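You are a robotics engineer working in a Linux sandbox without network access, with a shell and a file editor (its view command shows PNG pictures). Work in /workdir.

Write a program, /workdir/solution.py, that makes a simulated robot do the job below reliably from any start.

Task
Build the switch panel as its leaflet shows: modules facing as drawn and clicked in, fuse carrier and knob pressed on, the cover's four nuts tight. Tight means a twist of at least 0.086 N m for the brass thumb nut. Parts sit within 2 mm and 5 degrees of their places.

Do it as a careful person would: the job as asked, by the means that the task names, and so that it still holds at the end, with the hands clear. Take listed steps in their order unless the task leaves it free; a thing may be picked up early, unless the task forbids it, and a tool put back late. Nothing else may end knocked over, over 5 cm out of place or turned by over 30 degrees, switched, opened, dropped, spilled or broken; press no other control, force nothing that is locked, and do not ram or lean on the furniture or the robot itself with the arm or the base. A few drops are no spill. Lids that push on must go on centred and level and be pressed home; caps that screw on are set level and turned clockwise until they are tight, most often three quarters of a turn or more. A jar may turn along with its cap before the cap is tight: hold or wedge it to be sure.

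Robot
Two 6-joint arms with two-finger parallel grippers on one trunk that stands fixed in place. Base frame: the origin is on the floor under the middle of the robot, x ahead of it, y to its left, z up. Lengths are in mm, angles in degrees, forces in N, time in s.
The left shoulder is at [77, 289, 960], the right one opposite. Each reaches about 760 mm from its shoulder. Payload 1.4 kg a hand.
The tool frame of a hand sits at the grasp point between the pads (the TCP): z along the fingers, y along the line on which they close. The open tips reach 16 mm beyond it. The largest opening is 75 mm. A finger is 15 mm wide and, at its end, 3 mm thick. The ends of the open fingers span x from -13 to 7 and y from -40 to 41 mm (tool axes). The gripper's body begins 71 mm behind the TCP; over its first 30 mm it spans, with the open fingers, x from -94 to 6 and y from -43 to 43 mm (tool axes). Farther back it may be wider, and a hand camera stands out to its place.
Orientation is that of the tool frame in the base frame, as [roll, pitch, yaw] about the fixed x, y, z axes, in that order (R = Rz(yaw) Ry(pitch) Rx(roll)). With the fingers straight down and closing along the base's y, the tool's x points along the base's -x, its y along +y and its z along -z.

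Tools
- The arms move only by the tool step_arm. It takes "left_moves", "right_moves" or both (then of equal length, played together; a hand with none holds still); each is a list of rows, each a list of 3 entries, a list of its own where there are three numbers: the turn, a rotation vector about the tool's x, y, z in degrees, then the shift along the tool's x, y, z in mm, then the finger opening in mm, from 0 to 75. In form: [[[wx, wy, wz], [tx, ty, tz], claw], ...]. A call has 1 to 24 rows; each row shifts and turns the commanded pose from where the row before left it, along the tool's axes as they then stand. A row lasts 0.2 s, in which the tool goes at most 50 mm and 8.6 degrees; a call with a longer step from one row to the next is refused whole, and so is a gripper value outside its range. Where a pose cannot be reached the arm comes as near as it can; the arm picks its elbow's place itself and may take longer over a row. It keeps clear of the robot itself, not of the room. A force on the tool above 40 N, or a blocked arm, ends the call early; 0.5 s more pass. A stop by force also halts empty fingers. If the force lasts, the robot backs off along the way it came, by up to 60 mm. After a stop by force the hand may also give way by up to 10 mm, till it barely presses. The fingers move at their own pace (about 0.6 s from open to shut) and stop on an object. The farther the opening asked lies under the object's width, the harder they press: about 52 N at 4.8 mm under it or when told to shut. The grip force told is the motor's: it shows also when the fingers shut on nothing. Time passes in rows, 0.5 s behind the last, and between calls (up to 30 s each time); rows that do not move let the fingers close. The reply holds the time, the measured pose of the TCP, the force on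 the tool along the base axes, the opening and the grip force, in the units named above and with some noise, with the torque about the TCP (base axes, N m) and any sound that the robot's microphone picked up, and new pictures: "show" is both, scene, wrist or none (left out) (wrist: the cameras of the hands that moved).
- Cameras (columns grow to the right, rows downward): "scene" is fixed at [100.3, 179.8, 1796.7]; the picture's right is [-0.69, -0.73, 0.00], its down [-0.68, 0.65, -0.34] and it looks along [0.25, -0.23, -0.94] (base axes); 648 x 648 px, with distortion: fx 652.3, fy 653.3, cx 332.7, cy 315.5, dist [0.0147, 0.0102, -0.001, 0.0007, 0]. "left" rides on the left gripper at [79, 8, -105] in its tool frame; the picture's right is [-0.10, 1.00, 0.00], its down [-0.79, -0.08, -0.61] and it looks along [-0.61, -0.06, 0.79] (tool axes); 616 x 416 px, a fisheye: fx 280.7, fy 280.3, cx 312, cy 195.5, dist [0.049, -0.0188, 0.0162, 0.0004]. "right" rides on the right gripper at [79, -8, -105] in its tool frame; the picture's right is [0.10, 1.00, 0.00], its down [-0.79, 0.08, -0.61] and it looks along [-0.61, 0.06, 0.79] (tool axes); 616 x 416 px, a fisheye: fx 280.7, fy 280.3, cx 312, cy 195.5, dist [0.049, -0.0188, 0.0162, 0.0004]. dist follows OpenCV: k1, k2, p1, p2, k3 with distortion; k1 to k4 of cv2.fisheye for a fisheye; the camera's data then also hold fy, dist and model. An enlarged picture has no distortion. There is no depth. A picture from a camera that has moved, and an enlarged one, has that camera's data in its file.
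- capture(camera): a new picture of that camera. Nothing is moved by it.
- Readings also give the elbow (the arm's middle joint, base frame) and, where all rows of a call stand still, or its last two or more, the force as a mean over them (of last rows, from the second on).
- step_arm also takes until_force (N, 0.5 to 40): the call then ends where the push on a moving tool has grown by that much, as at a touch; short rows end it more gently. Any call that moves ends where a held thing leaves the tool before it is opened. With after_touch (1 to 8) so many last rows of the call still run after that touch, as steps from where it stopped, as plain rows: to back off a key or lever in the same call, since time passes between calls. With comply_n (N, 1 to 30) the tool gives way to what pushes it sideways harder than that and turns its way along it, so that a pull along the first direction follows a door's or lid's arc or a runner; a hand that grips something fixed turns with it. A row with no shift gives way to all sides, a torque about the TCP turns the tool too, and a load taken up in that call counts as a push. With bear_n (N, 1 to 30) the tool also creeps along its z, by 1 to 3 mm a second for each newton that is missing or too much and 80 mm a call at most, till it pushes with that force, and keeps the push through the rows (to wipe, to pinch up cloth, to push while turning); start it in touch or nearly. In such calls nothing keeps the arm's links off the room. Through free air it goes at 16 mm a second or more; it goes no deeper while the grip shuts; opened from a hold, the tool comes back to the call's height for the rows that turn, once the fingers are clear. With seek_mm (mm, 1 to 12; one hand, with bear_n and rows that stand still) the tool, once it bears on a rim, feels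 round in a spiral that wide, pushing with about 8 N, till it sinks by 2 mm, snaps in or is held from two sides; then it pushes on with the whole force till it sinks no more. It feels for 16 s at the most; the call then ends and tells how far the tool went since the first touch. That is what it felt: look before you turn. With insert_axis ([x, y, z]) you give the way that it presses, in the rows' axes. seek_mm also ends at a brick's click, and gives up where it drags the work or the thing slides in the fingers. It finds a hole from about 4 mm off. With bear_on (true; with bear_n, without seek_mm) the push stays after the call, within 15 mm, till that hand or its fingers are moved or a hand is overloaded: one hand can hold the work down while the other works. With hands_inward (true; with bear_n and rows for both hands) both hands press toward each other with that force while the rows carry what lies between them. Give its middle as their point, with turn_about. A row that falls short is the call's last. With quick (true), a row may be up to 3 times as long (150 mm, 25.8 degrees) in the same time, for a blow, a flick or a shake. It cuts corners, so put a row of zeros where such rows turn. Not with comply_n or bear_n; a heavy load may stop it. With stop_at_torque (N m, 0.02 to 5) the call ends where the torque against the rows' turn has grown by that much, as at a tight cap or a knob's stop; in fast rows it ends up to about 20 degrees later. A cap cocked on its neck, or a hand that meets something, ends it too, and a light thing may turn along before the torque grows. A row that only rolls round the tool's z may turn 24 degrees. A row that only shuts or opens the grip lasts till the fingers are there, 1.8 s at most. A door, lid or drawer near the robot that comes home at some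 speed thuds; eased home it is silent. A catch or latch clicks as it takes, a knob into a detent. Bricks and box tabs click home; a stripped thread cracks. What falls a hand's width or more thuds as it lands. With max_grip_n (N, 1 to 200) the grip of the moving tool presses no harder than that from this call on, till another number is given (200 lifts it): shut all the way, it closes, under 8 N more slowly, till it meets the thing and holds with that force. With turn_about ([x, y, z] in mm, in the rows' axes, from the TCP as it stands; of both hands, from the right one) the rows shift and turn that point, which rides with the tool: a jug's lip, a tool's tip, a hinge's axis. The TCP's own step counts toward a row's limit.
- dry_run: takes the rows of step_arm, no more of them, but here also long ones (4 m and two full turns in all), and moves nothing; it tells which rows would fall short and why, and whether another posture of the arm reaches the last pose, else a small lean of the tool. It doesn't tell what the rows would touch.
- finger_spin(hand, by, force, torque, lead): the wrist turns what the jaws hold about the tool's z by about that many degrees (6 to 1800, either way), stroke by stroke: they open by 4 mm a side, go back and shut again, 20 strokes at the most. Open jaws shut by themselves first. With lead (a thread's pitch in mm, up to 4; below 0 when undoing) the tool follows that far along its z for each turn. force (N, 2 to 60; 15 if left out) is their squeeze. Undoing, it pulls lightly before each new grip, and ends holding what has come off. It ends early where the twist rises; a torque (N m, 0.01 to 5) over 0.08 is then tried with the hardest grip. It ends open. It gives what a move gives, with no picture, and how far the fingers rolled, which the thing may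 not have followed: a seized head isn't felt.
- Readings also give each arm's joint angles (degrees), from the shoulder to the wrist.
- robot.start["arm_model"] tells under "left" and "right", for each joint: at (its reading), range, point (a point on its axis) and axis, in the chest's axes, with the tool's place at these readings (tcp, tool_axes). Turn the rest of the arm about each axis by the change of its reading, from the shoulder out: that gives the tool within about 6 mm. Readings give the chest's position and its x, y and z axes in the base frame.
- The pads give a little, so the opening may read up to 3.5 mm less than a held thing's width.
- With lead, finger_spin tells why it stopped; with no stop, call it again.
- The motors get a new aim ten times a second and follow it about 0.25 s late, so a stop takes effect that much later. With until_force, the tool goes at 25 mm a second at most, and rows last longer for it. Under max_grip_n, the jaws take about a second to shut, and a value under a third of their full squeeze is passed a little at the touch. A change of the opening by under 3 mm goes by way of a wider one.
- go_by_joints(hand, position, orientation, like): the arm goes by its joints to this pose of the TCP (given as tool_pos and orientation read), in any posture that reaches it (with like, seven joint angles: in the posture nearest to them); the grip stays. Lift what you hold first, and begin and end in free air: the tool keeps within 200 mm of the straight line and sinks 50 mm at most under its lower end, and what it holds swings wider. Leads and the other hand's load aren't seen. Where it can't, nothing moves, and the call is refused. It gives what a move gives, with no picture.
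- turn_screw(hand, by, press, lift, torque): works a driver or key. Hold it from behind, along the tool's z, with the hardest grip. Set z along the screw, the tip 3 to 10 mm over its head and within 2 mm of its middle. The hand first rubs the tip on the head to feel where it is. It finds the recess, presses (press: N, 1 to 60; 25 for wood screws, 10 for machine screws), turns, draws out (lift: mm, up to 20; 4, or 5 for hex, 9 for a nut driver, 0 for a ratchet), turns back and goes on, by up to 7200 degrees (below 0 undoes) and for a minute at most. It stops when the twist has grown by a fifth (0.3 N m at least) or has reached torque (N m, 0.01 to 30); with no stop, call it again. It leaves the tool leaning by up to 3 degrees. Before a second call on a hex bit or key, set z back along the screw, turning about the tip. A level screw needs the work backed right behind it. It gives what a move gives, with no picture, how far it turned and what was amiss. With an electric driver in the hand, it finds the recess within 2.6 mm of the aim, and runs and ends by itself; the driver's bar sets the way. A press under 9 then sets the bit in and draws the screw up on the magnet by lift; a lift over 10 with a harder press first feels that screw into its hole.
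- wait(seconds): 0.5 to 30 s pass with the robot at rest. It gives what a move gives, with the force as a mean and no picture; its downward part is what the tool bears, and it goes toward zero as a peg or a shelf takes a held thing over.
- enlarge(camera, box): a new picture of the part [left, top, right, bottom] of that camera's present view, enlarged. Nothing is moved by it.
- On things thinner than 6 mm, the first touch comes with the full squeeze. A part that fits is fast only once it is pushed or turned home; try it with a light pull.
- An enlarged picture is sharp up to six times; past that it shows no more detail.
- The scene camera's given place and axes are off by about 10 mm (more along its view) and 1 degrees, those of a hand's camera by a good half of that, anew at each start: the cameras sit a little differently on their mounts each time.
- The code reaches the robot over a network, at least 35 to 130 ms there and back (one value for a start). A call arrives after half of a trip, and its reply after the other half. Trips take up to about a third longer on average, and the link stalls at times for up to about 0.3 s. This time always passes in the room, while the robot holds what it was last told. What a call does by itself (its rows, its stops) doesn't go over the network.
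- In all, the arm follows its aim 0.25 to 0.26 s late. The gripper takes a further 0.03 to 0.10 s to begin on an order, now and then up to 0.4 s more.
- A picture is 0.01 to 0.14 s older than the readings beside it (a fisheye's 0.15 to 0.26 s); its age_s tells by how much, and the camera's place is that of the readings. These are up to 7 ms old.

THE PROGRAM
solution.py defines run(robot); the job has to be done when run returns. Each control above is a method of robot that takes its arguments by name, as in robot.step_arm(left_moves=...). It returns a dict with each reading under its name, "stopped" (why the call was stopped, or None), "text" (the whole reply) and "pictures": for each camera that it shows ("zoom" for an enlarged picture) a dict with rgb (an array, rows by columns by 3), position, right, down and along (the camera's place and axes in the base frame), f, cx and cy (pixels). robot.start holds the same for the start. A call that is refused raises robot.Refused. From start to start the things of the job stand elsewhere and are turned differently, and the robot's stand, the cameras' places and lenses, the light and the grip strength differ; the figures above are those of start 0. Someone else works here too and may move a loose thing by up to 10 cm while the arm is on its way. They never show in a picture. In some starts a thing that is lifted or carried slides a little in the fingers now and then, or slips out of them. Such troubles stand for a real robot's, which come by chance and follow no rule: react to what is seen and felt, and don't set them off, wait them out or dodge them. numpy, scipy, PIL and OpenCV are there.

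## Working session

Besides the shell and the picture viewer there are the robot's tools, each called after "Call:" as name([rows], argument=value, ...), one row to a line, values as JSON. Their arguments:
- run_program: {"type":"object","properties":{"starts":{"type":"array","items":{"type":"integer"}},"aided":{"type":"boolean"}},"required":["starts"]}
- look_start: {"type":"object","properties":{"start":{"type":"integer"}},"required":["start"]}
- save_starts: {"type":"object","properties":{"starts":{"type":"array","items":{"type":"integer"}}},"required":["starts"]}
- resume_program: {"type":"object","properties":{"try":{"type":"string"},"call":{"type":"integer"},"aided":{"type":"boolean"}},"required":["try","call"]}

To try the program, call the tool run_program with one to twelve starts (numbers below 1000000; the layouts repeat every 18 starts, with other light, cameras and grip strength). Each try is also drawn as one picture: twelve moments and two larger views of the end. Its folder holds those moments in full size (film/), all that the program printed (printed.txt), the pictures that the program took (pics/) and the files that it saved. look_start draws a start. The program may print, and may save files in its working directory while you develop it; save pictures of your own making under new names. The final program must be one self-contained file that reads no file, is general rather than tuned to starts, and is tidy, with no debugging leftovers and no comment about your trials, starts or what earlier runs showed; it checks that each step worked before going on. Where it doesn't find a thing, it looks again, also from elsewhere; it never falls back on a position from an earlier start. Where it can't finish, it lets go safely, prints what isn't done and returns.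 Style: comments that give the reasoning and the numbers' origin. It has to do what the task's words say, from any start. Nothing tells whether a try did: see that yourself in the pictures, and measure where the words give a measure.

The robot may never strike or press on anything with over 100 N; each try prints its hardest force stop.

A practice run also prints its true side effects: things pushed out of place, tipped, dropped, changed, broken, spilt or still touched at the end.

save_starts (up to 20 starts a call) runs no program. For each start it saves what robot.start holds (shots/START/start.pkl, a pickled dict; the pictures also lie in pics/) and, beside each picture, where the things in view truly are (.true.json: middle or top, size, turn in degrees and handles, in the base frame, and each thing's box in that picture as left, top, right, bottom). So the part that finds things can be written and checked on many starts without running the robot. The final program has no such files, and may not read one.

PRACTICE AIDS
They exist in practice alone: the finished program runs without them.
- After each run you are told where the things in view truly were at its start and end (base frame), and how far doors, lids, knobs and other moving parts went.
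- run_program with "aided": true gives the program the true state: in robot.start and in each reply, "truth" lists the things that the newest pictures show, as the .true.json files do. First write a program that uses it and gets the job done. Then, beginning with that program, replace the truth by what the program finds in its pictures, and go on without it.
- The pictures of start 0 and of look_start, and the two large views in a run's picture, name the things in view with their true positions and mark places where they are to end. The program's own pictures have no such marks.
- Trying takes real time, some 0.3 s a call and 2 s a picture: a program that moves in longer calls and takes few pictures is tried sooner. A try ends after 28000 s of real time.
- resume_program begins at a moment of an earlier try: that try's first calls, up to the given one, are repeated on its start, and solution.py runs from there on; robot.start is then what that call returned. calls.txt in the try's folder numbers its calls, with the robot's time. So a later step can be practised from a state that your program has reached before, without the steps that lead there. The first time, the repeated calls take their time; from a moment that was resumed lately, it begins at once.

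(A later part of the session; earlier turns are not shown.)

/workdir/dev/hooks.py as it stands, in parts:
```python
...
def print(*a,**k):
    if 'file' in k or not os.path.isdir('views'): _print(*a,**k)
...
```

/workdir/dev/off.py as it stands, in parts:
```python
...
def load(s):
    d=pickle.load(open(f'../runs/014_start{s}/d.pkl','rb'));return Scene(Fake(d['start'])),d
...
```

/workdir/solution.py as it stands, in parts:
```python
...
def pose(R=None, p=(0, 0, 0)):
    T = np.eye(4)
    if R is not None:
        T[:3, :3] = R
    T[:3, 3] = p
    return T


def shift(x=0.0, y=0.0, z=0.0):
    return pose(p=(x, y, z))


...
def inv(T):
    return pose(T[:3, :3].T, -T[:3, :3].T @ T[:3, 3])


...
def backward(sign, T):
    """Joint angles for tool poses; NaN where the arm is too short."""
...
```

Call:
run_program(starts=[211,212,213,214,215,216,217,218,219,220,221,222])

```text
start 211: the program ran to its end; ended at 2756 s after 1811 calls; force stops 0; side effects: none; picture: runs/044_start211/film.png
truly, at the start (base frame, mm): yellow switch panel base middle [379.0, 17.0, 770.0], turned -89.0 degrees; brown cover plate middle [432.0, 364.0, 754.0], turned -2.0 degrees; grey fuse base middle [603.0, -264.0, 755.0], turned -173.0 degrees; red pilot lamp module middle [339.0, -420.0, 756.0], turned -118.0 degrees; rocker switch middle [570.0, -394.0, 758.0], turned -83.0 degrees; rocker switch middle [500.0, -324.0, 758.0], turned -86.0 degrees; rocker switch middle [485.0, -234.0, 758.0], turned -157.0 degrees; rocker switch middle [458.0, -367.0, 758.0], turned -101.0 degrees; dimmer module middle [333.0, -181.0, 760.0], turned -100.0 degrees; black usb module middle [275.0, -282.0, 755.0], turned -87.0 degrees; three-pin socket module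 middle [251.0, -210.0, 755.0], turned -3.0 degrees; three-pin socket module middle [295.0, -347.0, 755.0], turned -10.0 degrees; three-pin socket module middle [249.0, -122.0, 755.0], turned -85.0 degrees; blue fuse carrier middle [396.0, -181.0, 751.0], turned -121.0 degrees; black dimmer knob middle [340.0, -253.0, 747.0], turned -159.0 degrees; brass thumb nut middle [247.0, 39.0, 747.0], turned -12.0 degrees
truly, at the end (base frame, mm): yellow switch panel base middle [377.0, 18.0, 770.0], turned -89.0 degrees; brown cover plate middle [377.0, 11.0, 790.0], turned -89.0 degrees; grey fuse base middle [413.0, 90.0, 783.0], turned 91.0 degrees; red pilot lamp module middle [413.0, 67.0, 784.0], turned -89.0 degrees; rocker switch middle [415.0, -23.0, 786.0], turned -89.0 degrees; rocker switch middle [414.0, 22.0, 786.0], turned -89.0 degrees; rocker switch middle [414.0, 0.0, 786.0], turned -89.0 degrees; rocker switch middle [414.0, 45.0, 786.0], turned -89.0 degrees; dimmer module middle [415.0, -56.0, 788.0], turned -89.0 degrees; black usb module middle [339.0, 78.0, 783.0], turned -89.0 degrees; three-pin socket module middle [340.0, -12.0, 783.0], turned -89.0 degrees; three-pin socket module middle [340.0, 33.0, 783.0], turned -90.0 degrees; three-pin socket module middle [341.0, -57.0, 783.0], turned -89.0 degrees; blue fuse carrier middle [413.0, 89.0, 800.0], turned -90.0 degrees; black dimmer knob middle [415.0, -56.0, 806.0], turned 151.0 degrees; brass thumb nut middle [445.0, -108.0, 799.0], turned -46.0 degrees
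Trouble: the rocker is not where it should be
The panel is built.

start 212: the program ran to its end; ended at 2877 s after 2013 calls; force stops 0; side effects: none; picture: runs/044_start212/film.png
truly, at the start (base frame, mm): yellow switch panel base middle [446.0, 143.0, 770.0], turned -74.0 degrees; brown cover plate middle [560.0, 463.0, 754.0], turned 1.0 degrees; grey fuse base middle [538.0, -211.0, 755.0], turned 94.0 degrees; red pilot lamp module middle [623.0, -242.0, 756.0], turned 100.0 degrees; rocker switch middle [365.0, -289.0, 758.0], turned -118.0 degrees; rocker switch middle [617.0, -325.0, 758.0], turned 99.0 degrees; rocker switch middle [621.0, -149.0, 758.0], turned 100.0 degrees; rocker switch middle [459.0, -164.0, 758.0], turned 154.0 degrees; dimmer module middle [537.0, -318.0, 760.0], turned -96.0 degrees; black usb module middle [381.0, -168.0, 755.0], turned -93.0 degrees; three-pin socket module middle [453.0, -95.0, 755.0], turned -1.0 degrees; three-pin socket module middle [437.0, -250.0, 755.0], turned -170.0 degrees; three-pin socket module middle [534.0, -126.0, 755.0], turned -102.0 degrees; blue fuse carrier middle [688.0, -287.0, 751.0], turned 96.0 degrees; black dimmer knob middle [424.0, -334.0, 747.0], turned 38.0 degrees; brass thumb nut middle [318.0, 386.0, 747.0], turned -53.0 degrees
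truly, at the end (base frame, mm): yellow switch panel base middle [444.0, 144.0, 770.0], turned -74.0 degrees; brown cover plate middle [446.0, 137.0, 790.0], turned -74.0 degrees; grey fuse base middle [460.0, 223.0, 783.0], turned -74.0 degrees; red pilot lamp module middle [466.0, 201.0, 784.0], turned -74.0 degrees; rocker switch middle [479.0, 158.0, 786.0], turned -74.0 degrees; rocker switch middle [485.0, 136.0, 786.0], turned -75.0 degrees; rocker switch middle [491.0, 114.0, 786.0], turned -74.0 degrees; rocker switch middle [473.0, 179.0, 786.0], turned -74.0 degrees; dimmer module middle [500.0, 82.0, 788.0], turned -75.0 degrees; black usb module middle [392.0, 192.0, 783.0], turned -74.0 degrees; three-pin socket module middle [404.0, 149.0, 783.0], turned -74.0 degrees; three-pin socket module middle [428.0, 62.0, 783.0], turned -75.0 degrees; three-pin socket module middle [416.0, 105.0, 783.0], turned -75.0 degrees; blue fuse carrier middle [460.0, 223.0, 800.0], turned 105.0 degrees; black dimmer knob middle [500.0, 82.0, 806.0], turned 24.0 degrees; brass thumb nut middle [414.0, 5.0, 799.0], turned -96.0 degrees
The panel is built.

start 213: the program ran to its end; ended at 3221 s after 2213 calls; force stops 0; side effects: none; picture: runs/044_start213/film.png
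truly, at the start (base frame, mm): yellow switch panel base middle [520.0, 37.0, 770.0], turned -90.0 degrees; brown cover plate middle [536.0, 369.0, 754.0], turned -1.0 degrees; grey fuse base middle [540.0, -187.0, 755.0], turned 62.0 degrees; red pilot lamp module middle [649.0, -360.0, 756.0], turned -173.0 degrees; rocker switch middle [744.0, -335.0, 758.0], turned -23.0 degrees; rocker switch middle [642.0, -264.0, 758.0], turned 63.0 degrees; rocker switch middle [407.0, -344.0, 758.0], turned -106.0 degrees; rocker switch middle [575.0, -415.0, 758.0], turned 108.0 degrees; dimmer module middle [386.0, 6.0, 760.0], turned 163.0 degrees; black usb module middle [474.0, -187.0, 755.0], turned -83.0 degrees; three-pin socket module middle [433.0, -276.0, 755.0], turned -16.0 degrees; three-pin socket module middle [457.0, -405.0, 755.0], turned 175.0 degrees; three-pin socket module middle [393.0, -109.0, 755.0], turned 178.0 degrees; blue fuse carrier middle [551.0, -254.0, 751.0], turned 82.0 degrees; black dimmer knob middle [619.0, -158.0, 747.0], turned 94.0 degrees; brass thumb nut middle [434.0, 242.0, 747.0], turned 6.0 degrees
truly, at the end (base frame, mm): yellow switch panel base middle [518.0, 38.0, 770.0], turned -90.0 degrees; brown cover plate middle [517.0, 32.0, 790.0], turned -90.0 degrees; grey fuse base middle [554.0, 110.0, 783.0], turned -90.0 degrees; red pilot lamp module middle [554.0, 88.0, 784.0], turned -90.0 degrees; rocker switch middle [555.0, -2.0, 786.0], turned -90.0 degrees; rocker switch middle [555.0, 20.0, 786.0], turned -90.0 degrees; rocker switch middle [555.0, 65.0, 786.0], turned -89.0 degrees; rocker switch middle [555.0, 43.0, 786.0], turned -89.0 degrees; dimmer module middle [555.0, -36.0, 788.0], turned -90.0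 degrees; black usb module middle [481.0, 99.0, 783.0], turned -90.0 degrees; three-pin socket module middle [481.0, -36.0, 783.0], turned -90.0 degrees; three-pin socket module middle [481.0, 9.0, 783.0], turned -90.0 degrees; three-pin socket module middle [481.0, 54.0, 783.0], turned -90.0 degrees; blue fuse carrier middle [554.0, 110.0, 800.0], turned 91.0 degrees; black dimmer knob middle [555.0, -36.0, 806.0], turned 138.0 degrees; brass thumb nut middle [452.0, -88.0, 799.0], turned -9.0 degrees
Trouble: the place for the lamp is not free
Trouble: the left arm was stopped: stopped in row 12 (left hand): the held thing left the tool; the commanded pose is now the measured one
The panel is built.

start 214: the program ran to its end; ended at 2814 s after 1778 calls; force stops 0; side effects: none; picture: runs/044_start214/film.png
truly, at the start (base frame, mm): yellow switch panel base middle [433.0, 7.0, 770.0], turned -92.0 degrees; brown cover plate middle [480.0, 323.0, 754.0], turned 0.0 degrees; grey fuse base middle [313.0, -422.0, 755.0], turned -74.0 degrees; red pilot lamp module middle [307.0, -347.0, 756.0], turned -62.0 degrees; rocker switch middle [481.0, -358.0, 758.0], turned 179.0 degrees; rocker switch middle [382.0, -294.0, 758.0], turned 102.0 degrees; rocker switch middle [464.0, -426.0, 758.0], turned 73.0 degrees; rocker switch middle [537.0, -294.0, 758.0], turned 121.0 degrees; dimmer module middle [402.0, -187.0, 760.0], turned -107.0 degrees; black usb module middle [303.0, -140.0, 755.0], turned 175.0 degrees; three-pin socket module middle [330.0, -229.0, 755.0], turned 11.0 degrees; three-pin socket module middle [543.0, -412.0, 755.0], turned 4.0 degrees; three-pin socket module middle [450.0, -290.0, 755.0], turned -97.0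 degrees; blue fuse carrier middle [594.0, -333.0, 751.0], turned -104.0 degrees; black dimmer knob middle [525.0, -213.0, 747.0], turned -59.0 degrees; brass thumb nut middle [296.0, -72.0, 747.0], turned 121.0 degrees
truly, at the end (base frame, mm): yellow switch panel base middle [430.0, 8.0, 770.0], turned -93.0 degrees; brown cover plate middle [430.0, 0.0, 790.0], turned -93.0 degrees; grey fuse base middle [470.0, 77.0, 783.0], turned 87.0 degrees; red pilot lamp module middle [469.0, 55.0, 785.0], turned 87.0 degrees; rocker switch middle [466.0, -12.0, 786.0], turned -94.0 degrees; rocker switch middle [468.0, 32.0, 786.0], turned -94.0 degrees; rocker switch middle [467.0, 10.0, 786.0], turned -93.0 degrees; rocker switch middle [464.0, -35.0, 786.0], turned -94.0 degrees; dimmer module middle [462.0, -69.0, 788.0], turned -94.0 degrees; black usb module middle [396.0, 70.0, 783.0], turned -93.0 degrees; three-pin socket module middle [391.0, -19.0, 783.0], turned -93.0 degrees; three-pin socket module middle [389.0, -64.0, 783.0], turned -93.0 degrees; three-pin socket module middle [394.0, 25.0, 783.0], turned -94.0 degrees; blue fuse carrier middle [470.0, 77.0, 800.0], turned -94.0 degrees; black dimmer knob middle [462.0, -69.0, 806.0], turned -67.0 degrees; brass thumb nut middle [370.0, 124.0, 799.0], turned -69.0 degrees
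Trouble: the socket is not where it should be
The panel is built.

start 215: the program ran to its end; ended at 4509 s after 3384 calls; force stops 0; side effects: sb fuse is still touched; picture: runs/044_start215/film.png
truly, at the start (base frame, mm): yellow switch panel base middle [370.0, 87.0, 770.0], turned -90.0 degrees; brown cover plate middle [393.0, 407.0, 754.0], turned 1.0 degrees; grey fuse base middle [424.0, -208.0, 755.0], turned -10.0 degrees; red pilot lamp module middle [244.0, -24.0, 756.0], turned 127.0 degrees; rocker switch middle [603.0, -348.0, 758.0], turned 106.0 degrees; rocker switch middle [428.0, -363.0, 758.0], turned 64.0 degrees; rocker switch middle [442.0, -103.0, 758.0], turned 46.0 degrees; rocker switch middle [565.0, -166.0, 758.0], turned -76.0 degrees; dimmer module middle [365.0, -217.0, 760.0], turned -84.0 degrees; black usb module middle [251.0, -264.0, 755.0], turned 49.0 degrees; three-pin socket module middle [227.0, 66.0, 755.0], turned -7.0 degrees; three-pin socket module middle [323.0, -134.0, 755.0], turned 29.0 degrees; three-pin socket module middle [487.0, -275.0, 755.0], turned 31.0 degrees; blue fuse carrier middle [553.0, -295.0, 751.0], turned 147.0 degrees; black dimmer knob middle [615.0, -237.0, 747.0], turned -2.0 degrees; brass thumb nut middle [259.0, 216.0, 747.0], turned 5.0 degrees
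truly, at the end (base frame, mm): yellow switch panel base middle [372.0, 87.0, 770.0], turned -92.0 degrees; brown cover plate middle [372.0, 80.0, 790.0], turned -92.0 degrees; grey fuse base middle [411.0, 157.0, 783.0], turned 87.0 degrees; red pilot lamp module middle [411.0, 135.0, 785.0], turned -92.0 degrees; rocker switch middle [408.0, 67.0, 786.0], turned -92.0 degrees; rocker switch middle [410.0, 112.0, 786.0], turned -92.0 degrees; rocker switch middle [409.0, 90.0, 786.0], turned -92.0 degrees; rocker switch middle [407.0, 45.0, 786.0], turned -92.0 degrees; dimmer module middle [406.0, 11.0, 788.0], turned -92.0 degrees; black usb module middle [337.0, 149.0, 783.0], turned -92.0 degrees; three-pin socket module middle [334.0, 59.0, 783.0], turned -92.0 degrees; three-pin socket module middle [335.0, 104.0, 783.0], turned -92.0 degrees; three-pin socket module middle [332.0, 14.0, 783.0], turned -92.0 degrees; blue fuse carrier middle [244.0, -298.0, 941.0], turned 175.0 degrees; black dimmer knob middle [406.0, 11.0, 806.0], turned 104.0 degrees; brass thumb nut middle [442.0, 197.0, 799.0], turned -50.0 degrees
Trouble: the left hand does not come to rest where it should
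Trouble: a pose is out of the right arm's reach
Trouble: not found: carrier
Not fitted: carrier

start 216: the program ran to its end; ended at 2836 s after 1951 calls; force stops 0; side effects: none; picture: runs/044_start216/film.png
truly, at the start (base frame, mm): yellow switch panel base middle [477.0, 38.0, 770.0], turned 89.0 degrees; brown cover plate middle [479.0, 373.0, 754.0], turned 0.0 degrees; grey fuse base middle [690.0, -334.0, 755.0], turned 104.0 degrees; red pilot lamp module middle [471.0, -365.0, 756.0], turned 126.0 degrees; rocker switch middle [544.0, -285.0, 758.0], turned -129.0 degrees; rocker switch middle [555.0, -346.0, 758.0], turned -73.0 degrees; rocker switch middle [327.0, -401.0, 758.0], turned 132.0 degrees; rocker switch middle [542.0, -425.0, 758.0], turned 5.0 degrees; dimmer module middle [385.0, -161.0, 760.0], turned -120.0 degrees; black usb module middle [440.0, -268.0, 755.0], turned -83.0 degrees; three-pin socket module middle [391.0, -337.0, 755.0], turned -3.0 degrees; three-pin socket module middle [455.0, -157.0, 755.0], turned -85.0 degrees; three-pin socket module middle [552.0, -196.0, 755.0], turned 133.0 degrees; blue fuse carrier middle [672.0, -219.0, 751.0], turned -129.0 degrees; black dimmer knob middle [651.0, -399.0, 747.0], turned 45.0 degrees; brass thumb nut middle [359.0, 255.0, 747.0], turned -101.0 degrees
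truly, at the end (base frame, mm): yellow switch panel base middle [473.0, 40.0, 770.0], turned 90.0 degrees; brown cover plate middle [472.0, 48.0, 790.0], turned -91.0 degrees; grey fuse base middle [435.0, -31.0, 783.0], turned 90.0 degrees; red pilot lamp module middle [435.0, -9.0, 784.0], turned 90.0 degrees; rocker switch middle [436.0, 81.0, 786.0], turned 90.0 degrees; rocker switch middle [436.0, 36.0, 786.0], turned 90.0 degrees; rocker switch middle [436.0, 59.0, 786.0], turned 89.0 degrees; rocker switch middle [435.0, 14.0, 786.0], turned 90.0 degrees; dimmer module middle [436.0, 115.0, 788.0], turned 90.0 degrees; black usb module middle [509.0, -21.0, 783.0], turned 89.0 degrees; three-pin socket module middle [510.0, 24.0, 783.0], turned 90.0 degrees; three-pin socket module middle [510.0, 114.0, 783.0], turned 90.0 degrees; three-pin socket module middle [510.0, 69.0, 783.0], turned 89.0 degrees; blue fuse carrier middle [435.0, -31.0, 800.0], turned -90.0 degrees; black dimmer knob middle [436.0, 115.0, 806.0], turned 85.0 degrees; brass thumb nut middle [408.0, 167.0, 799.0], turned -69.0 degrees
Trouble: the right arm fell short
The panel is built.

start 217: the program ran to its end; ended at 2814 s after 1940 calls; force stops 0; side effects: none; picture: runs/044_start217/film.png
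truly, at the start (base frame, mm): yellow switch panel base middle [431.0, 89.0, 770.0], turned -91.0 degrees; brown cover plate middle [434.0, 424.0, 754.0], turned 1.0 degrees; grey fuse base middle [582.0, -168.0, 755.0], turned -105.0 degrees; red pilot lamp module middle [306.0, -23.0, 756.0], turned 155.0 degrees; rocker switch middle [475.0, -343.0, 758.0], turned -60.0 degrees; rocker switch middle [426.0, -146.0, 758.0], turned 64.0 degrees; rocker switch middle [638.0, -177.0, 758.0], turned -180.0 degrees; rocker switch middle [608.0, -234.0, 758.0], turned -82.0 degrees; dimmer module middle [336.0, -155.0, 760.0], turned 82.0 degrees; black usb module middle [371.0, -337.0, 755.0], turned -72.0 degrees; three-pin socket module middle [312.0, -252.0, 755.0], turned 72.0 degrees; three-pin socket module middle [409.0, -215.0, 755.0], turned -52.0 degrees; three-pin socket module middle [515.0, -212.0, 755.0], turned -87.0 degrees; blue fuse carrier middle [587.0, -277.0, 751.0], turned -109.0 degrees; black dimmer knob middle [443.0, -279.0, 747.0], turned 177.0 degrees; brass thumb nut middle [275.0, 40.0, 747.0], turned -34.0 degrees
truly, at the end (base frame, mm): yellow switch panel base middle [430.0, 89.0, 770.0], turned -91.0 degrees; brown cover plate middle [430.0, 83.0, 790.0], turned -91.0 degrees; grey fuse base middle [468.0, 160.0, 783.0], turned -91.0 degrees; red pilot lamp module middle [467.0, 138.0, 784.0], turned -91.0 degrees; rocker switch middle [467.0, 93.0, 786.0], turned -91.0 degrees; rocker switch middle [467.0, 115.0, 786.0], turned -91.0 degrees; rocker switch middle [466.0, 48.0, 786.0], turned -92.0 degrees; rocker switch middle [467.0, 70.0, 786.0], turned -91.0 degrees; dimmer module middle [465.0, 14.0, 788.0], turned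 -91.0 degrees; black usb module middle [394.0, 150.0, 783.0], turned -91.0 degrees; three-pin socket module middle [391.0, 15.0, 783.0], turned -91.0 degrees; three-pin socket module middle [392.0, 60.0, 783.0], turned -91.0 degrees; three-pin socket module middle [393.0, 105.0, 783.0], turned -92.0 degrees; blue fuse carrier middle [468.0, 160.0, 800.0], turned -90.0 degrees; black dimmer knob middle [465.0, 14.0, 806.0], turned -138.0 degrees; brass thumb nut middle [493.0, -38.0, 799.0], turned -108.0 degrees
Trouble: the rocker is not where it should be
Trouble: the rocker is not where it should be
The panel is built.

start 218: the program ran to its end; ended at 2972 s after 2044 calls; force stops 0; side effects: none; picture: runs/044_start218/film.png
truly, at the start (base frame, mm): yellow switch panel base middle [370.0, 56.0, 770.0], turned -88.0 degrees; brown cover plate middle [481.0, 348.0, 754.0], turned 3.0 degrees; grey fuse base middle [599.0, -365.0, 755.0], turned 44.0 degrees; red pilot lamp module middle [442.0, -312.0, 756.0], turned 75.0 degrees; rocker switch middle [372.0, -252.0, 758.0], turned -85.0 degrees; rocker switch middle [311.0, -391.0, 758.0], turned -7.0 degrees; rocker switch middle [595.0, -310.0, 758.0], turned -89.0 degrees; rocker switch middle [426.0, -385.0, 758.0], turned 96.0 degrees; dimmer module middle [370.0, -327.0, 760.0], turned -18.0 degrees; black usb module middle [525.0, -298.0, 755.0], turned -134.0 degrees; three-pin socket module middle [290.0, -215.0, 755.0], turned -95.0 degrees; three-pin socket module middle [291.0, -321.0, 755.0], turned -120.0 degrees; three-pin socket module middle [401.0, -190.0, 755.0], turned -60.0 degrees; blue fuse carrier middle [574.0, -220.0, 751.0], turned -35.0 degrees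; black dimmer knob middle [369.0, -424.0, 747.0], turned 85.0 degrees; brass thumb nut middle [246.0, -36.0, 747.0], turned -44.0 degrees
truly, at the end (base frame, mm): yellow switch panel base middle [370.0, 57.0, 770.0], turned -87.0 degrees; brown cover plate middle [371.0, 50.0, 790.0], turned -87.0 degrees; grey fuse base middle [403.0, 131.0, 783.0], turned -88.0 degrees; red pilot lamp module middle [404.0, 108.0, 784.0], turned 93.0 degrees; rocker switch middle [406.0, 86.0, 786.0], turned -87.0 degrees; rocker switch middle [408.0, 41.0, 786.0], turned -88.0 degrees; rocker switch middle [409.0, 18.0, 786.0], turned -87.0 degrees; rocker switch middle [407.0, 63.0, 786.0], turned -87.0 degrees; dimmer module middle [411.0, -15.0, 788.0], turned -87.0 degrees; black usb module middle [330.0, 116.0, 783.0], turned -87.0 degrees; three-pin socket module middle [335.0, 26.0, 783.0], turned -87.0 degrees; three-pin socket module middle [332.0, 71.0, 783.0], turned -87.0 degrees; three-pin socket module middle [337.0, -19.0, 783.0], turned -87.0 degrees; blue fuse carrier middle [403.0, 131.0, 800.0], turned -89.0 degrees; black dimmer knob middle [411.0, -15.0, 806.0], turned -106.0 degrees; brass thumb nut middle [299.0, 166.0, 799.0], turned 49.0 degrees
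Trouble: the left hand does not come to rest where it should
The panel is built.

start 219: the program ran to its end; ended at 3204 s after 2149 calls; force stops 0; side effects: none; picture: runs/044_start219/film.png
truly, at the start (base frame, mm): yellow switch panel base middle [504.0, 4.0, 770.0], turned -85.0 degrees; brown cover plate middle [545.0, 320.0, 754.0], turned 0.0 degrees; grey fuse base middle [517.0, -285.0, 755.0], turned -54.0 degrees; red pilot lamp module middle [405.0, -389.0, 756.0], turned 49.0 degrees; rocker switch middle [486.0, -451.0, 758.0], turned 142.0 degrees; rocker switch middle [657.0, -259.0, 758.0], turned -85.0 degrees; rocker switch middle [579.0, -436.0, 758.0], turned -97.0 degrees; rocker switch middle [620.0, -320.0, 758.0], turned 69.0 degrees; dimmer module middle [653.0, -403.0, 760.0], turned -96.0 degrees; black usb module middle [478.0, -370.0, 755.0], turned -176.0 degrees; three-pin socket module middle [405.0, -239.0, 755.0], turned -3.0 degrees; three-pin socket module middle [554.0, -350.0, 755.0], turned -173.0 degrees; three-pin socket module middle [538.0, -211.0, 755.0], turned -75.0 degrees; blue fuse carrier middle [728.0, -386.0, 751.0], turned 74.0 degrees; black dimmer knob middle [603.0, -484.0, 747.0], turned 171.0 degrees; brass thumb nut middle [382.0, 35.0, 747.0], turned 80.0 degrees
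truly, at the end (base frame, mm): yellow switch panel base middle [502.0, 4.0, 770.0], turned -85.0 degrees; brown cover plate middle [503.0, -3.0, 790.0], turned -85.0 degrees; grey fuse base middle [532.0, 79.0, 783.0], turned -85.0 degrees; red pilot lamp module middle [534.0, 57.0, 784.0], turned 95.0 degrees; rocker switch middle [538.0, 12.0, 786.0], turned -86.0 degrees; rocker switch middle [542.0, -33.0, 786.0], turned -85.0 degrees; rocker switch middle [536.0, 34.0, 786.0], turned -85.0 degrees; rocker switch middle [540.0, -11.0, 786.0], turned -85.0 degrees; dimmer module middle [545.0, -67.0, 788.0], turned -85.0 degrees; black usb module middle [459.0, 61.0, 783.0], turned -85.0 degrees; three-pin socket module middle [468.0, -28.0, 783.0], turned -85.0 degrees; three-pin socket module middle [472.0, -73.0, 783.0], turned -85.0 degrees; three-pin socket module middle [463.0, 16.0, 783.0], turned -85.0 degrees; blue fuse carrier middle [532.0, 79.0, 800.0], turned 96.0 degrees; black dimmer knob middle [545.0, -67.0, 806.0], turned -117.0 degrees; brass thumb nut middle [579.0, -115.0, 799.0], turned 105.0 degrees
Trouble: the fuse base is not where it should be
Trouble: the rocker is not where it should be
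Trouble: the cover is not where it should be
The panel is built.

start 220: the program ran to its end; ended at 4247 s after 2858 calls; force stops 0; side effects: none; picture: runs/044_start220/film.png
truly, at the start (base frame, mm): yellow switch panel base middle [529.0, 35.0, 770.0], turned -92.0 degrees; brown cover plate middle [582.0, 362.0, 754.0], turned 2.0 degrees; grey fuse base middle [761.0, -255.0, 755.0], turned -64.0 degrees; red pilot lamp module middle [533.0, -167.0, 756.0], turned 169.0 degrees; rocker switch middle [498.0, -436.0, 758.0], turned -86.0 degrees; rocker switch middle [743.0, -438.0, 758.0], turned -50.0 degrees; rocker switch middle [419.0, -274.0, 758.0], turned -95.0 degrees; rocker switch middle [628.0, -363.0, 758.0], turned 68.0 degrees; dimmer module middle [496.0, -272.0, 760.0], turned 44.0 degrees; black usb module middle [668.0, -233.0, 755.0], turned 72.0 degrees; three-pin socket module middle [406.0, -208.0, 755.0], turned -2.0 degrees; three-pin socket module middle [386.0, -404.0, 755.0], turned 81.0 degrees; three-pin socket module middle [744.0, -332.0, 755.0], turned -102.0 degrees; blue fuse carrier middle [553.0, -376.0, 751.0], turned -36.0 degrees; black dimmer knob middle [604.0, -186.0, 747.0], turned -137.0 degrees; brass thumb nut middle [487.0, 230.0, 747.0], turned 160.0 degrees
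truly, at the end (base frame, mm): yellow switch panel base middle [527.0, 35.0, 770.0], turned -91.0 degrees; brown cover plate middle [527.0, 28.0, 790.0], turned -90.0 degrees; grey fuse base middle [564.0, 107.0, 783.0], turned -91.0 degrees; red pilot lamp module middle [565.0, 84.0, 784.0], turned -90.0 degrees; rocker switch middle [564.0, 39.0, 786.0], turned -90.0 degrees; rocker switch middle [563.0, -6.0, 786.0], turned -91.0 degrees; rocker switch middle [564.0, 62.0, 786.0], turned -90.0 degrees; rocker switch middle [564.0, 17.0, 786.0], turned -90.0 degrees; dimmer module middle [563.0, -40.0, 788.0], turned -90.0 degrees; black usb module middle [490.0, 96.0, 783.0], turned -91.0 degrees; three-pin socket module middle [490.0, 51.0, 783.0], turned -91.0 degrees; three-pin socket module middle [490.0, 6.0, 783.0], turned -91.0 degrees; three-pin socket module middle [489.0, -39.0, 783.0], turned -91.0 degrees; blue fuse carrier middle [564.0, 107.0, 800.0], turned -90.0 degrees; black dimmer knob middle [563.0, -40.0, 806.0], turned -132.0 degrees; brass thumb nut middle [460.0, -90.0, 799.0], turned -174.0 degrees
Trouble: the lamp is not where it should be
Trouble: the lamp does not go in
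Trouble: the fingers did not close on the rocker
Trouble: the right arm was stopped: stopped in row 1 (right hand): the held thing left the tool; the commanded pose is now the measured one
Trouble: the left hand does not come to rest where it should
Trouble: the left hand does not come to rest where it should
The panel is built.

start 221: the program ran to its end; ended at 2501 s after 1701 calls; force stops 0; side effects: none; picture: runs/044_start221/film.png
truly, at the start (base frame, mm): yellow switch panel base middle [401.0, -19.0, 770.0], turned 109.0 degrees; brown cover plate middle [476.0, 309.0, 754.0], turned -1.0 degrees; grey fuse base middle [508.0, -430.0, 755.0], turned -20.0 degrees; red pilot lamp module middle [324.0, -460.0, 756.0], turned 49.0 degrees; rocker switch middle [371.0, -371.0, 758.0], turned 153.0 degrees; rocker switch middle [443.0, -424.0, 758.0], turned 5.0 degrees; rocker switch middle [568.0, -273.0, 758.0], turned -15.0 degrees; rocker switch middle [519.0, -324.0, 758.0], turned 167.0 degrees; dimmer module middle [387.0, -289.0, 760.0], turned 44.0 degrees; black usb module middle [304.0, -315.0, 755.0], turned 7.0 degrees; three-pin socket module middle [296.0, -240.0, 755.0], turned -143.0 degrees; three-pin socket module middle [302.0, -392.0, 755.0], turned -69.0 degrees; three-pin socket module middle [638.0, -276.0, 755.0], turned 102.0 degrees; blue fuse carrier middle [637.0, -391.0, 751.0], turned -10.0 degrees; black dimmer knob middle [447.0, -253.0, 747.0], turned 0.0 degrees; brass thumb nut middle [343.0, 174.0, 747.0], turned -47.0 degrees
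truly, at the end (base frame, mm): yellow switch panel base middle [400.0, -18.0, 770.0], turned 109.0 degrees; brown cover plate middle [398.0, -12.0, 790.0], turned -72.0 degrees; grey fuse base middle [387.0, -98.0, 783.0], turned 109.0 degrees; red pilot lamp module middle [380.0, -77.0, 784.0], turned 108.0 degrees; rocker switch middle [366.0, -34.0, 786.0], turned 109.0 degrees; rocker switch middle [373.0, -55.0, 786.0], turned 109.0 degrees; rocker switch middle [352.0, 9.0, 786.0], turned 109.0 degrees; rocker switch middle [359.0, -13.0, 786.0], turned 108.0 degrees; dimmer module middle [341.0, 41.0, 788.0], turned 109.0 degrees; black usb module middle [454.0, -64.0, 783.0], turned 109.0 degrees; three-pin socket module middle [440.0, -21.0, 783.0], turned 108.0 degrees; three-pin socket module middle [425.0, 21.0, 783.0], turned 108.0 degrees; three-pin socket module middle [411.0, 64.0, 783.0], turned 109.0 degrees; blue fuse carrier middle [388.0, -98.0, 800.0], turned 108.0 degrees; black dimmer knob middle [341.0, 41.0, 806.0], turned 32.0 degrees; brass thumb nut middle [498.0, -103.0, 799.0], turned -51.0 degrees
The panel is built.

start 222: the program ran to its end; ended at 2902 s after 1916 calls; force stops 0; side effects: none; picture: runs/044_start222/film.png
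truly, at the start (base frame, mm): yellow switch panel base middle [474.0, -18.0, 770.0], turned -90.0 degrees; brown cover plate middle [495.0, 320.0, 754.0], turned 0.0 degrees; grey fuse base middle [406.0, -378.0, 755.0], turned 22.0 degrees; red pilot lamp module middle [350.0, -380.0, 756.0], turned 143.0 degrees; rocker switch middle [647.0, -271.0, 758.0], turned 139.0 degrees; rocker switch middle [542.0, -467.0, 758.0], turned 141.0 degrees; rocker switch middle [687.0, -371.0, 758.0], turned 44.0 degrees; rocker switch middle [588.0, -386.0, 758.0], turned -98.0 degrees; dimmer module middle [341.0, -16.0, 760.0], turned -60.0 degrees; black usb module middle [493.0, -302.0, 755.0], turned -173.0 degrees; three-pin socket module middle [344.0, -158.0, 755.0], turned 2.0 degrees; three-pin socket module middle [351.0, -312.0, 755.0], turned -86.0 degrees; three-pin socket module middle [463.0, -208.0, 755.0], turned 80.0 degrees; blue fuse carrier middle [374.0, -235.0, 751.0], turned 157.0 degrees; black dimmer knob middle [335.0, -483.0, 747.0], turned -176.0 degrees; brass thumb nut middle [342.0, -99.0, 747.0], turned -163.0 degrees
truly, at the end (base frame, mm): yellow switch panel base middle [472.0, -16.0, 770.0], turned -89.0 degrees; brown cover plate middle [472.0, -24.0, 790.0], turned -89.0 degrees; grey fuse base middle [507.0, 57.0, 783.0], turned 90.0 degrees; red pilot lamp module middle [508.0, 34.0, 785.0], turned 91.0 degrees; rocker switch middle [509.0, -33.0, 786.0], turned -89.0 degrees; rocker switch middle [509.0, -11.0, 786.0], turned -89.0 degrees; rocker switch middle [510.0, -56.0, 786.0], turned -89.0 degrees; rocker switch middle [508.0, 12.0, 786.0], turned -89.0 degrees; dimmer module middle [510.0, -90.0, 788.0], turned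 -89.0 degrees; black usb module middle [434.0, 44.0, 783.0], turned -89.0 degrees; three-pin socket module middle [436.0, -46.0, 783.0], turned -89.0 degrees; three-pin socket module middle [435.0, -1.0, 783.0], turned -89.0 degrees; three-pin socket module middle [436.0, -91.0, 783.0], turned -89.0 degrees; blue fuse carrier middle [507.0, 57.0, 800.0], turned 90.0 degrees; black dimmer knob middle [510.0, -90.0, 806.0], turned -130.0 degrees; brass thumb nut middle [540.0, -141.0, 799.0], turned -157.0 degrees
Trouble: the cover is not where it should be
The panel is built.
```

```bash
cd /workdir/runs/044_start215; ls; ls pics | wc -l; ls pics | tail -3; cat printed.txt; head -c 600 calls.txt; echo; grep -n -i "stopped" calls.txt | head; sed -n '2000,2003p' calls.txt | cut -c1-300
```

```text
calls.txt
film
film.png
pics
printed.txt
solution.py
1812
996_zoom.png
999_zoom.json
999_zoom.png
Trouble: the left hand does not come to rest where it should
Trouble: a pose is out of the right arm's reach
Trouble: not found: carrier
Not fitted: carrier
1 0.8 s go_by_joints
2 3.2 s step_arm
3 4.0 s go_by_joints
4 4.8 s go_by_joints
5 7.0 s step_arm
6 7.7 s go_by_joints
7 8.8 s wait
8 8.9 s enlarge
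9 10.0 s wait
10 10.1 s enlarge
11 13.2 s step_arm
12 13.9 s go_by_joints
13 15.0 s wait
14 15.1 s capture
15 18.6 s step_arm
16 19.4 s go_by_joints
17 20.4 s wait
18 20.5 s capture
19 24.4 s step_arm
20 25.2 s go_by_joints
21 26.2 s wait
22 26.3 s capture
23 30.4 s step_arm
24 31.2 s go_by_joints
25 33.7 s step_arm
26 34.5 s go_by_joints
27 35.6 s wait
28 35.6 s capture
29 39.1 s step_arm
30 39.9 s go_by_joints
31 41.0 s wait
32 41.0 s capture
33 4
2000 2933.1 s capture
2001 2934.3 s wait
2002 2934.4 s enlarge
2003 2936.7 s wait
```

View /workdir/runs/044_start215/film.png

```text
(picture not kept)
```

```bash
cd /workdir/runs/044_start215; awk '$2>3270 && $2<3620' calls.txt | awk '{printf "%s:%s ", $1, substr($4,1,2)}' | sed -e 's/[0-9]*:wa //g' | fold -w 200; cat > /workdir/dev/sheet.py <<'EOF'
import sys,glob,cv2,numpy as np,os
d=sys.argv[1];a,b=int(sys.argv[2]),int(sys.argv[3]);S=int(sys.argv[4]) if len(sys.argv)>4 else 200
fs=sorted((int(os.path.basename(f).split('_')[0]),f) for f in glob.glob(f'/workdir/runs/{d}/pics/*.png'))
ims=[]
for n,f in fs:
    if a<=n<=b:
        im=cv2.resize(cv2.imread(f),(S,S),interpolation=cv2.INTER_AREA);im=(255*(im/255)**.7).astype(np.uint8)
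        cv2.putText(im,os.path.basename(f)[:-4],(2,12),0,.42,(0,255,255));ims.append(im)
k=1400//S;ims+=[ims[0]*0]*(-len(ims)%k)
cv2.imwrite('/workdir/dev/v/a.png',np.vstack([np.hstack(ims[i:i+k]) for i in range(0,len(ims),k)]));print(len(ims))
EOF
ls pics | sort -n | tail -2
```

```text
2301:st 2302:go 2304:ca 2305:st 2306:go 2308:ca 2309:st 2310:go 2312:ca 2313:st 2314:go 2316:ca 2317:st 2318:go 2320:ca 2321:st 2322:go 2324:ca 2325:st 2326:go 2328:ca 2329:st 2330:go 2332:ca 2333:st 
2334:go 2335:st 2336:go 2338:ca 2340:en 2342:en 2344:en 2346:en 2348:en 2349:st 2350:go 2351:st 2352:go 2354:ca 2355:st 2356:go 2358:ca 2359:st 2360:go 2361:st 2362:go 2364:ca 2366:en 2367:st 2368:go 
2370:ca 2372:en 2373:st 2374:go 2376:ca 2378:en 2380:en 2382:en 2384:en 2386:en 2387:st 2388:go 2390:ca 2392:en 2394:en 2396:en 2398:en 2400:en 2401:st 2402:go 2404:ca 2406:en 2408:en 2409:st 2410:go 
2412:ca 2413:st 2414:go 2416:ca 2418:en 2420:en 2422:en 2424:en 2426:en 2428:en 2429:st 2430:go 2432:ca 2434:en 2436:en 2437:st 2438:go 2440:ca 2442:en 2444:en 2446:en 2448:en 2450:en 2452:en 2454:en 
2456:en 2458:en 2459:st 2460:go 2462:ca 2464:en 2466:en 2468:en 2469:st 2470:go 2471:st 2472:go 2474:ca 2476:en 2478:en 2480:en 2482:en 2484:en 2485:st 2486:go 2488:ca 2490:en 2492:en 2493:st 2494:go 
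2496:ca 2497:st 2498:go 2500:ca 2501:st 2502:go 2504:ca 2505:st 2506:go 2508:ca 2510:en 2511:st 2512:go 2513:st 2514:go 2516:ca 2518:en 2520:en 2522:en 2524:en 2526:en 2528:en 2530:en 2531:st 2532:go 
2534:ca 2536:en 2538:en 2540:en 2542:en 2544:en 2546:en 2548:en 2549:st 2550:go 2552:ca 2554:en 2556:en 2558:en 2560:en 2562:en 2564:en 2566:en 2567:st 2568:go 2570:ca 2572:en 2574:en 2575:st 2576:go 
2578:ca 2580:en 2582:en 2584:en 2586:en 2588:en 2590:en 2591:st 2592:go 2593:st 2594:go 2596:ca 2598:en 2600:en 2602:en 2603:st 2604:go 3470_right.json
3470_right.png
```

```bash
cd /workdir/runs/044_start215; awk '$1>=1935 && $1<2030' calls.txt | awk '{printf "%s:%s@%d ", $1, substr($4,1,2), $2}' | sed -e 's/[0-9]*:wa@[0-9]* //g' | fold -w 200; python3 /workdir/dev/sheet.py 044_start215 2000 2090 175
```

```text
1935:st@2862 1937:en@2863 1938:st@2864 1939:st@2865 1940:st@2867 1942:en@2868 1943:st@2869 1944:st@2872 1946:en@2873 1947:st@2874 1948:st@2877 1949:st@2880 1951:en@2881 1952:st@2882 1953:st@2886 1954:
go@2887 1955:st@2889 1956:go@2890 1958:ca@2891 1960:en@2893 1962:en@2894 1963:st@2896 1964:go@2896 1966:ca@2898 1968:en@2899 1969:st@2902 1970:go@2903 1972:ca@2904 1974:en@2905 1975:st@2908 1976:go@29
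09 1978:ca@2910 1980:en@2912 1982:en@2914 1984:en@2916 1986:en@2918 1988:en@2920 1989:st@2923 1990:go@2924 1992:ca@2925 1994:en@2926 1996:en@2928 1997:st@2931 1998:go@2932 2000:ca@2933 2002:en@2934 20
04:en@2936 2006:en@2939 2008:en@2941 2010:en@2944 2011:st@2948 2012:go@2949 2014:ca@2950 2016:en@2951 2018:en@2953 2019:st@2957 2020:go@2958 2022:ca@2959 2023:st@2962 2024:go@2962 2026:ca@2963 2028:en
@2965 32
```

View /workdir/dev/v/a.png

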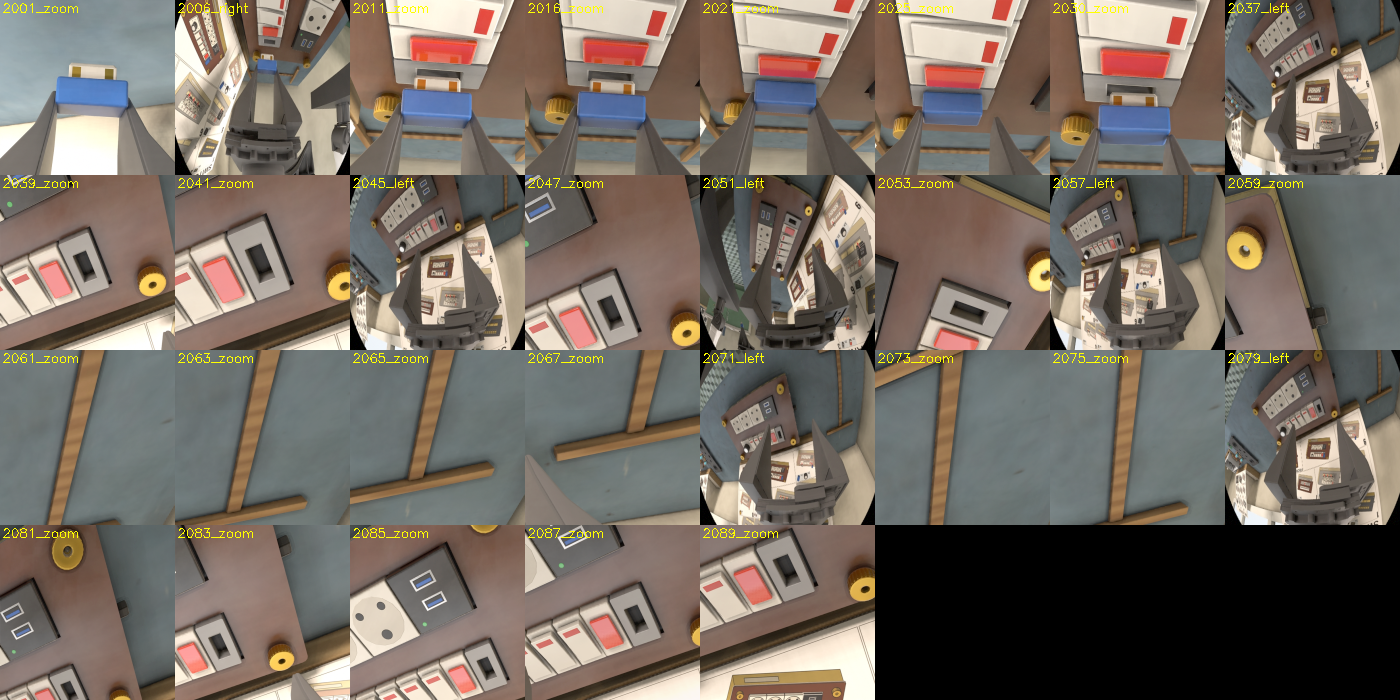

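```bash
cd /workdir/runs/044_start215; python3 - <<'EOF'
import json,numpy as np,sys
sys.path.insert(0,'/workdir');sys.dont_write_bytecode=True
import solution as S
np.set_printoptions(precision=1,suppress=True)
m=None
for n in (2011,2016,2021,2025,2030):
    d=json.load(open(f'pics/{n}_zoom.json'))
    print(n,{k:(np.round(v,2).tolist()) for k,v in d.items() if k in('position','along','f')})
d=json.load(open('pics/2006_right.json'));print({k:v for k,v in d.items() if k in('position','along','right','down')})
cam=S.pose(np.array([d['right'],d['down'],d['along']]).T,d['position'])
mount=S.pose(np.array([[0.10,1,0],[-0.79,0.08,-0.61],[-0.61,0.06,0.79]]).T,[79,-8,-105])
T=cam@np.linalg.inv(mount);print(T[:3,3],S.backward(1,T))
for n in (2011,2016,2021,2025,2030):
    e=json.load(open(f'pics/{n}_zoom.json'));U=S.shift(*(np.array(e['position'])-d['position']))@T;print(n,U[:3,3],S.backward(1,U))
EOF
python3 /workdir/dev/sheet.py 044_start215 2021 2030 400
```

```text
2011 {'position': [428.0, 27.2, 878.8], 'along': [-0.06, 0.93, -0.36], 'f': 1013.1}
2016 {'position': [431.7, 30.2, 879.5], 'along': [-0.09, 0.93, -0.36], 'f': 982.0}
2021 {'position': [431.4, 31.5, 865.5], 'along': [-0.09, 0.93, -0.36], 'f': 891.3}
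2025 {'position': [430.7, 29.2, 877.4], 'along': [-0.09, 0.92, -0.38], 'f': 915.5}
2030 {'position': [433.5, 29.6, 889.1], 'along': [-0.09, 0.92, -0.37], 'f': 1101.3}
{'position': [428.8, 23.5, 901.8], 'right': [-0.9961, -0.0649, -0.0588], 'down': [-0.0782, 0.3571, 0.9308], 'along': [-0.0393, 0.9318, -0.3608]}
[423.5 145.6 852.8] [ 47.6  62.1  41.2  51.9  70.2 -37. ]
2011 [422.7 149.3 829.8] [ 48.   63.4  44.1  47.7  70.3 -36.7]
2016 [426.4 152.3 830.5] [ 47.9  65.5  39.7  49.9  70.3 -36.7]
2021 [426.1 153.6 816.5] [ 48.   66.2  41.6  47.3  70.3 -36.6]
2025 [425.4 151.3 828.4] [ 47.9  64.9  41.4  48.8  70.3 -36.7]
2030 [428.2 151.7 840.1] [ 47.7  66.   36.7  52.6  70.2 -36.9]
3
```

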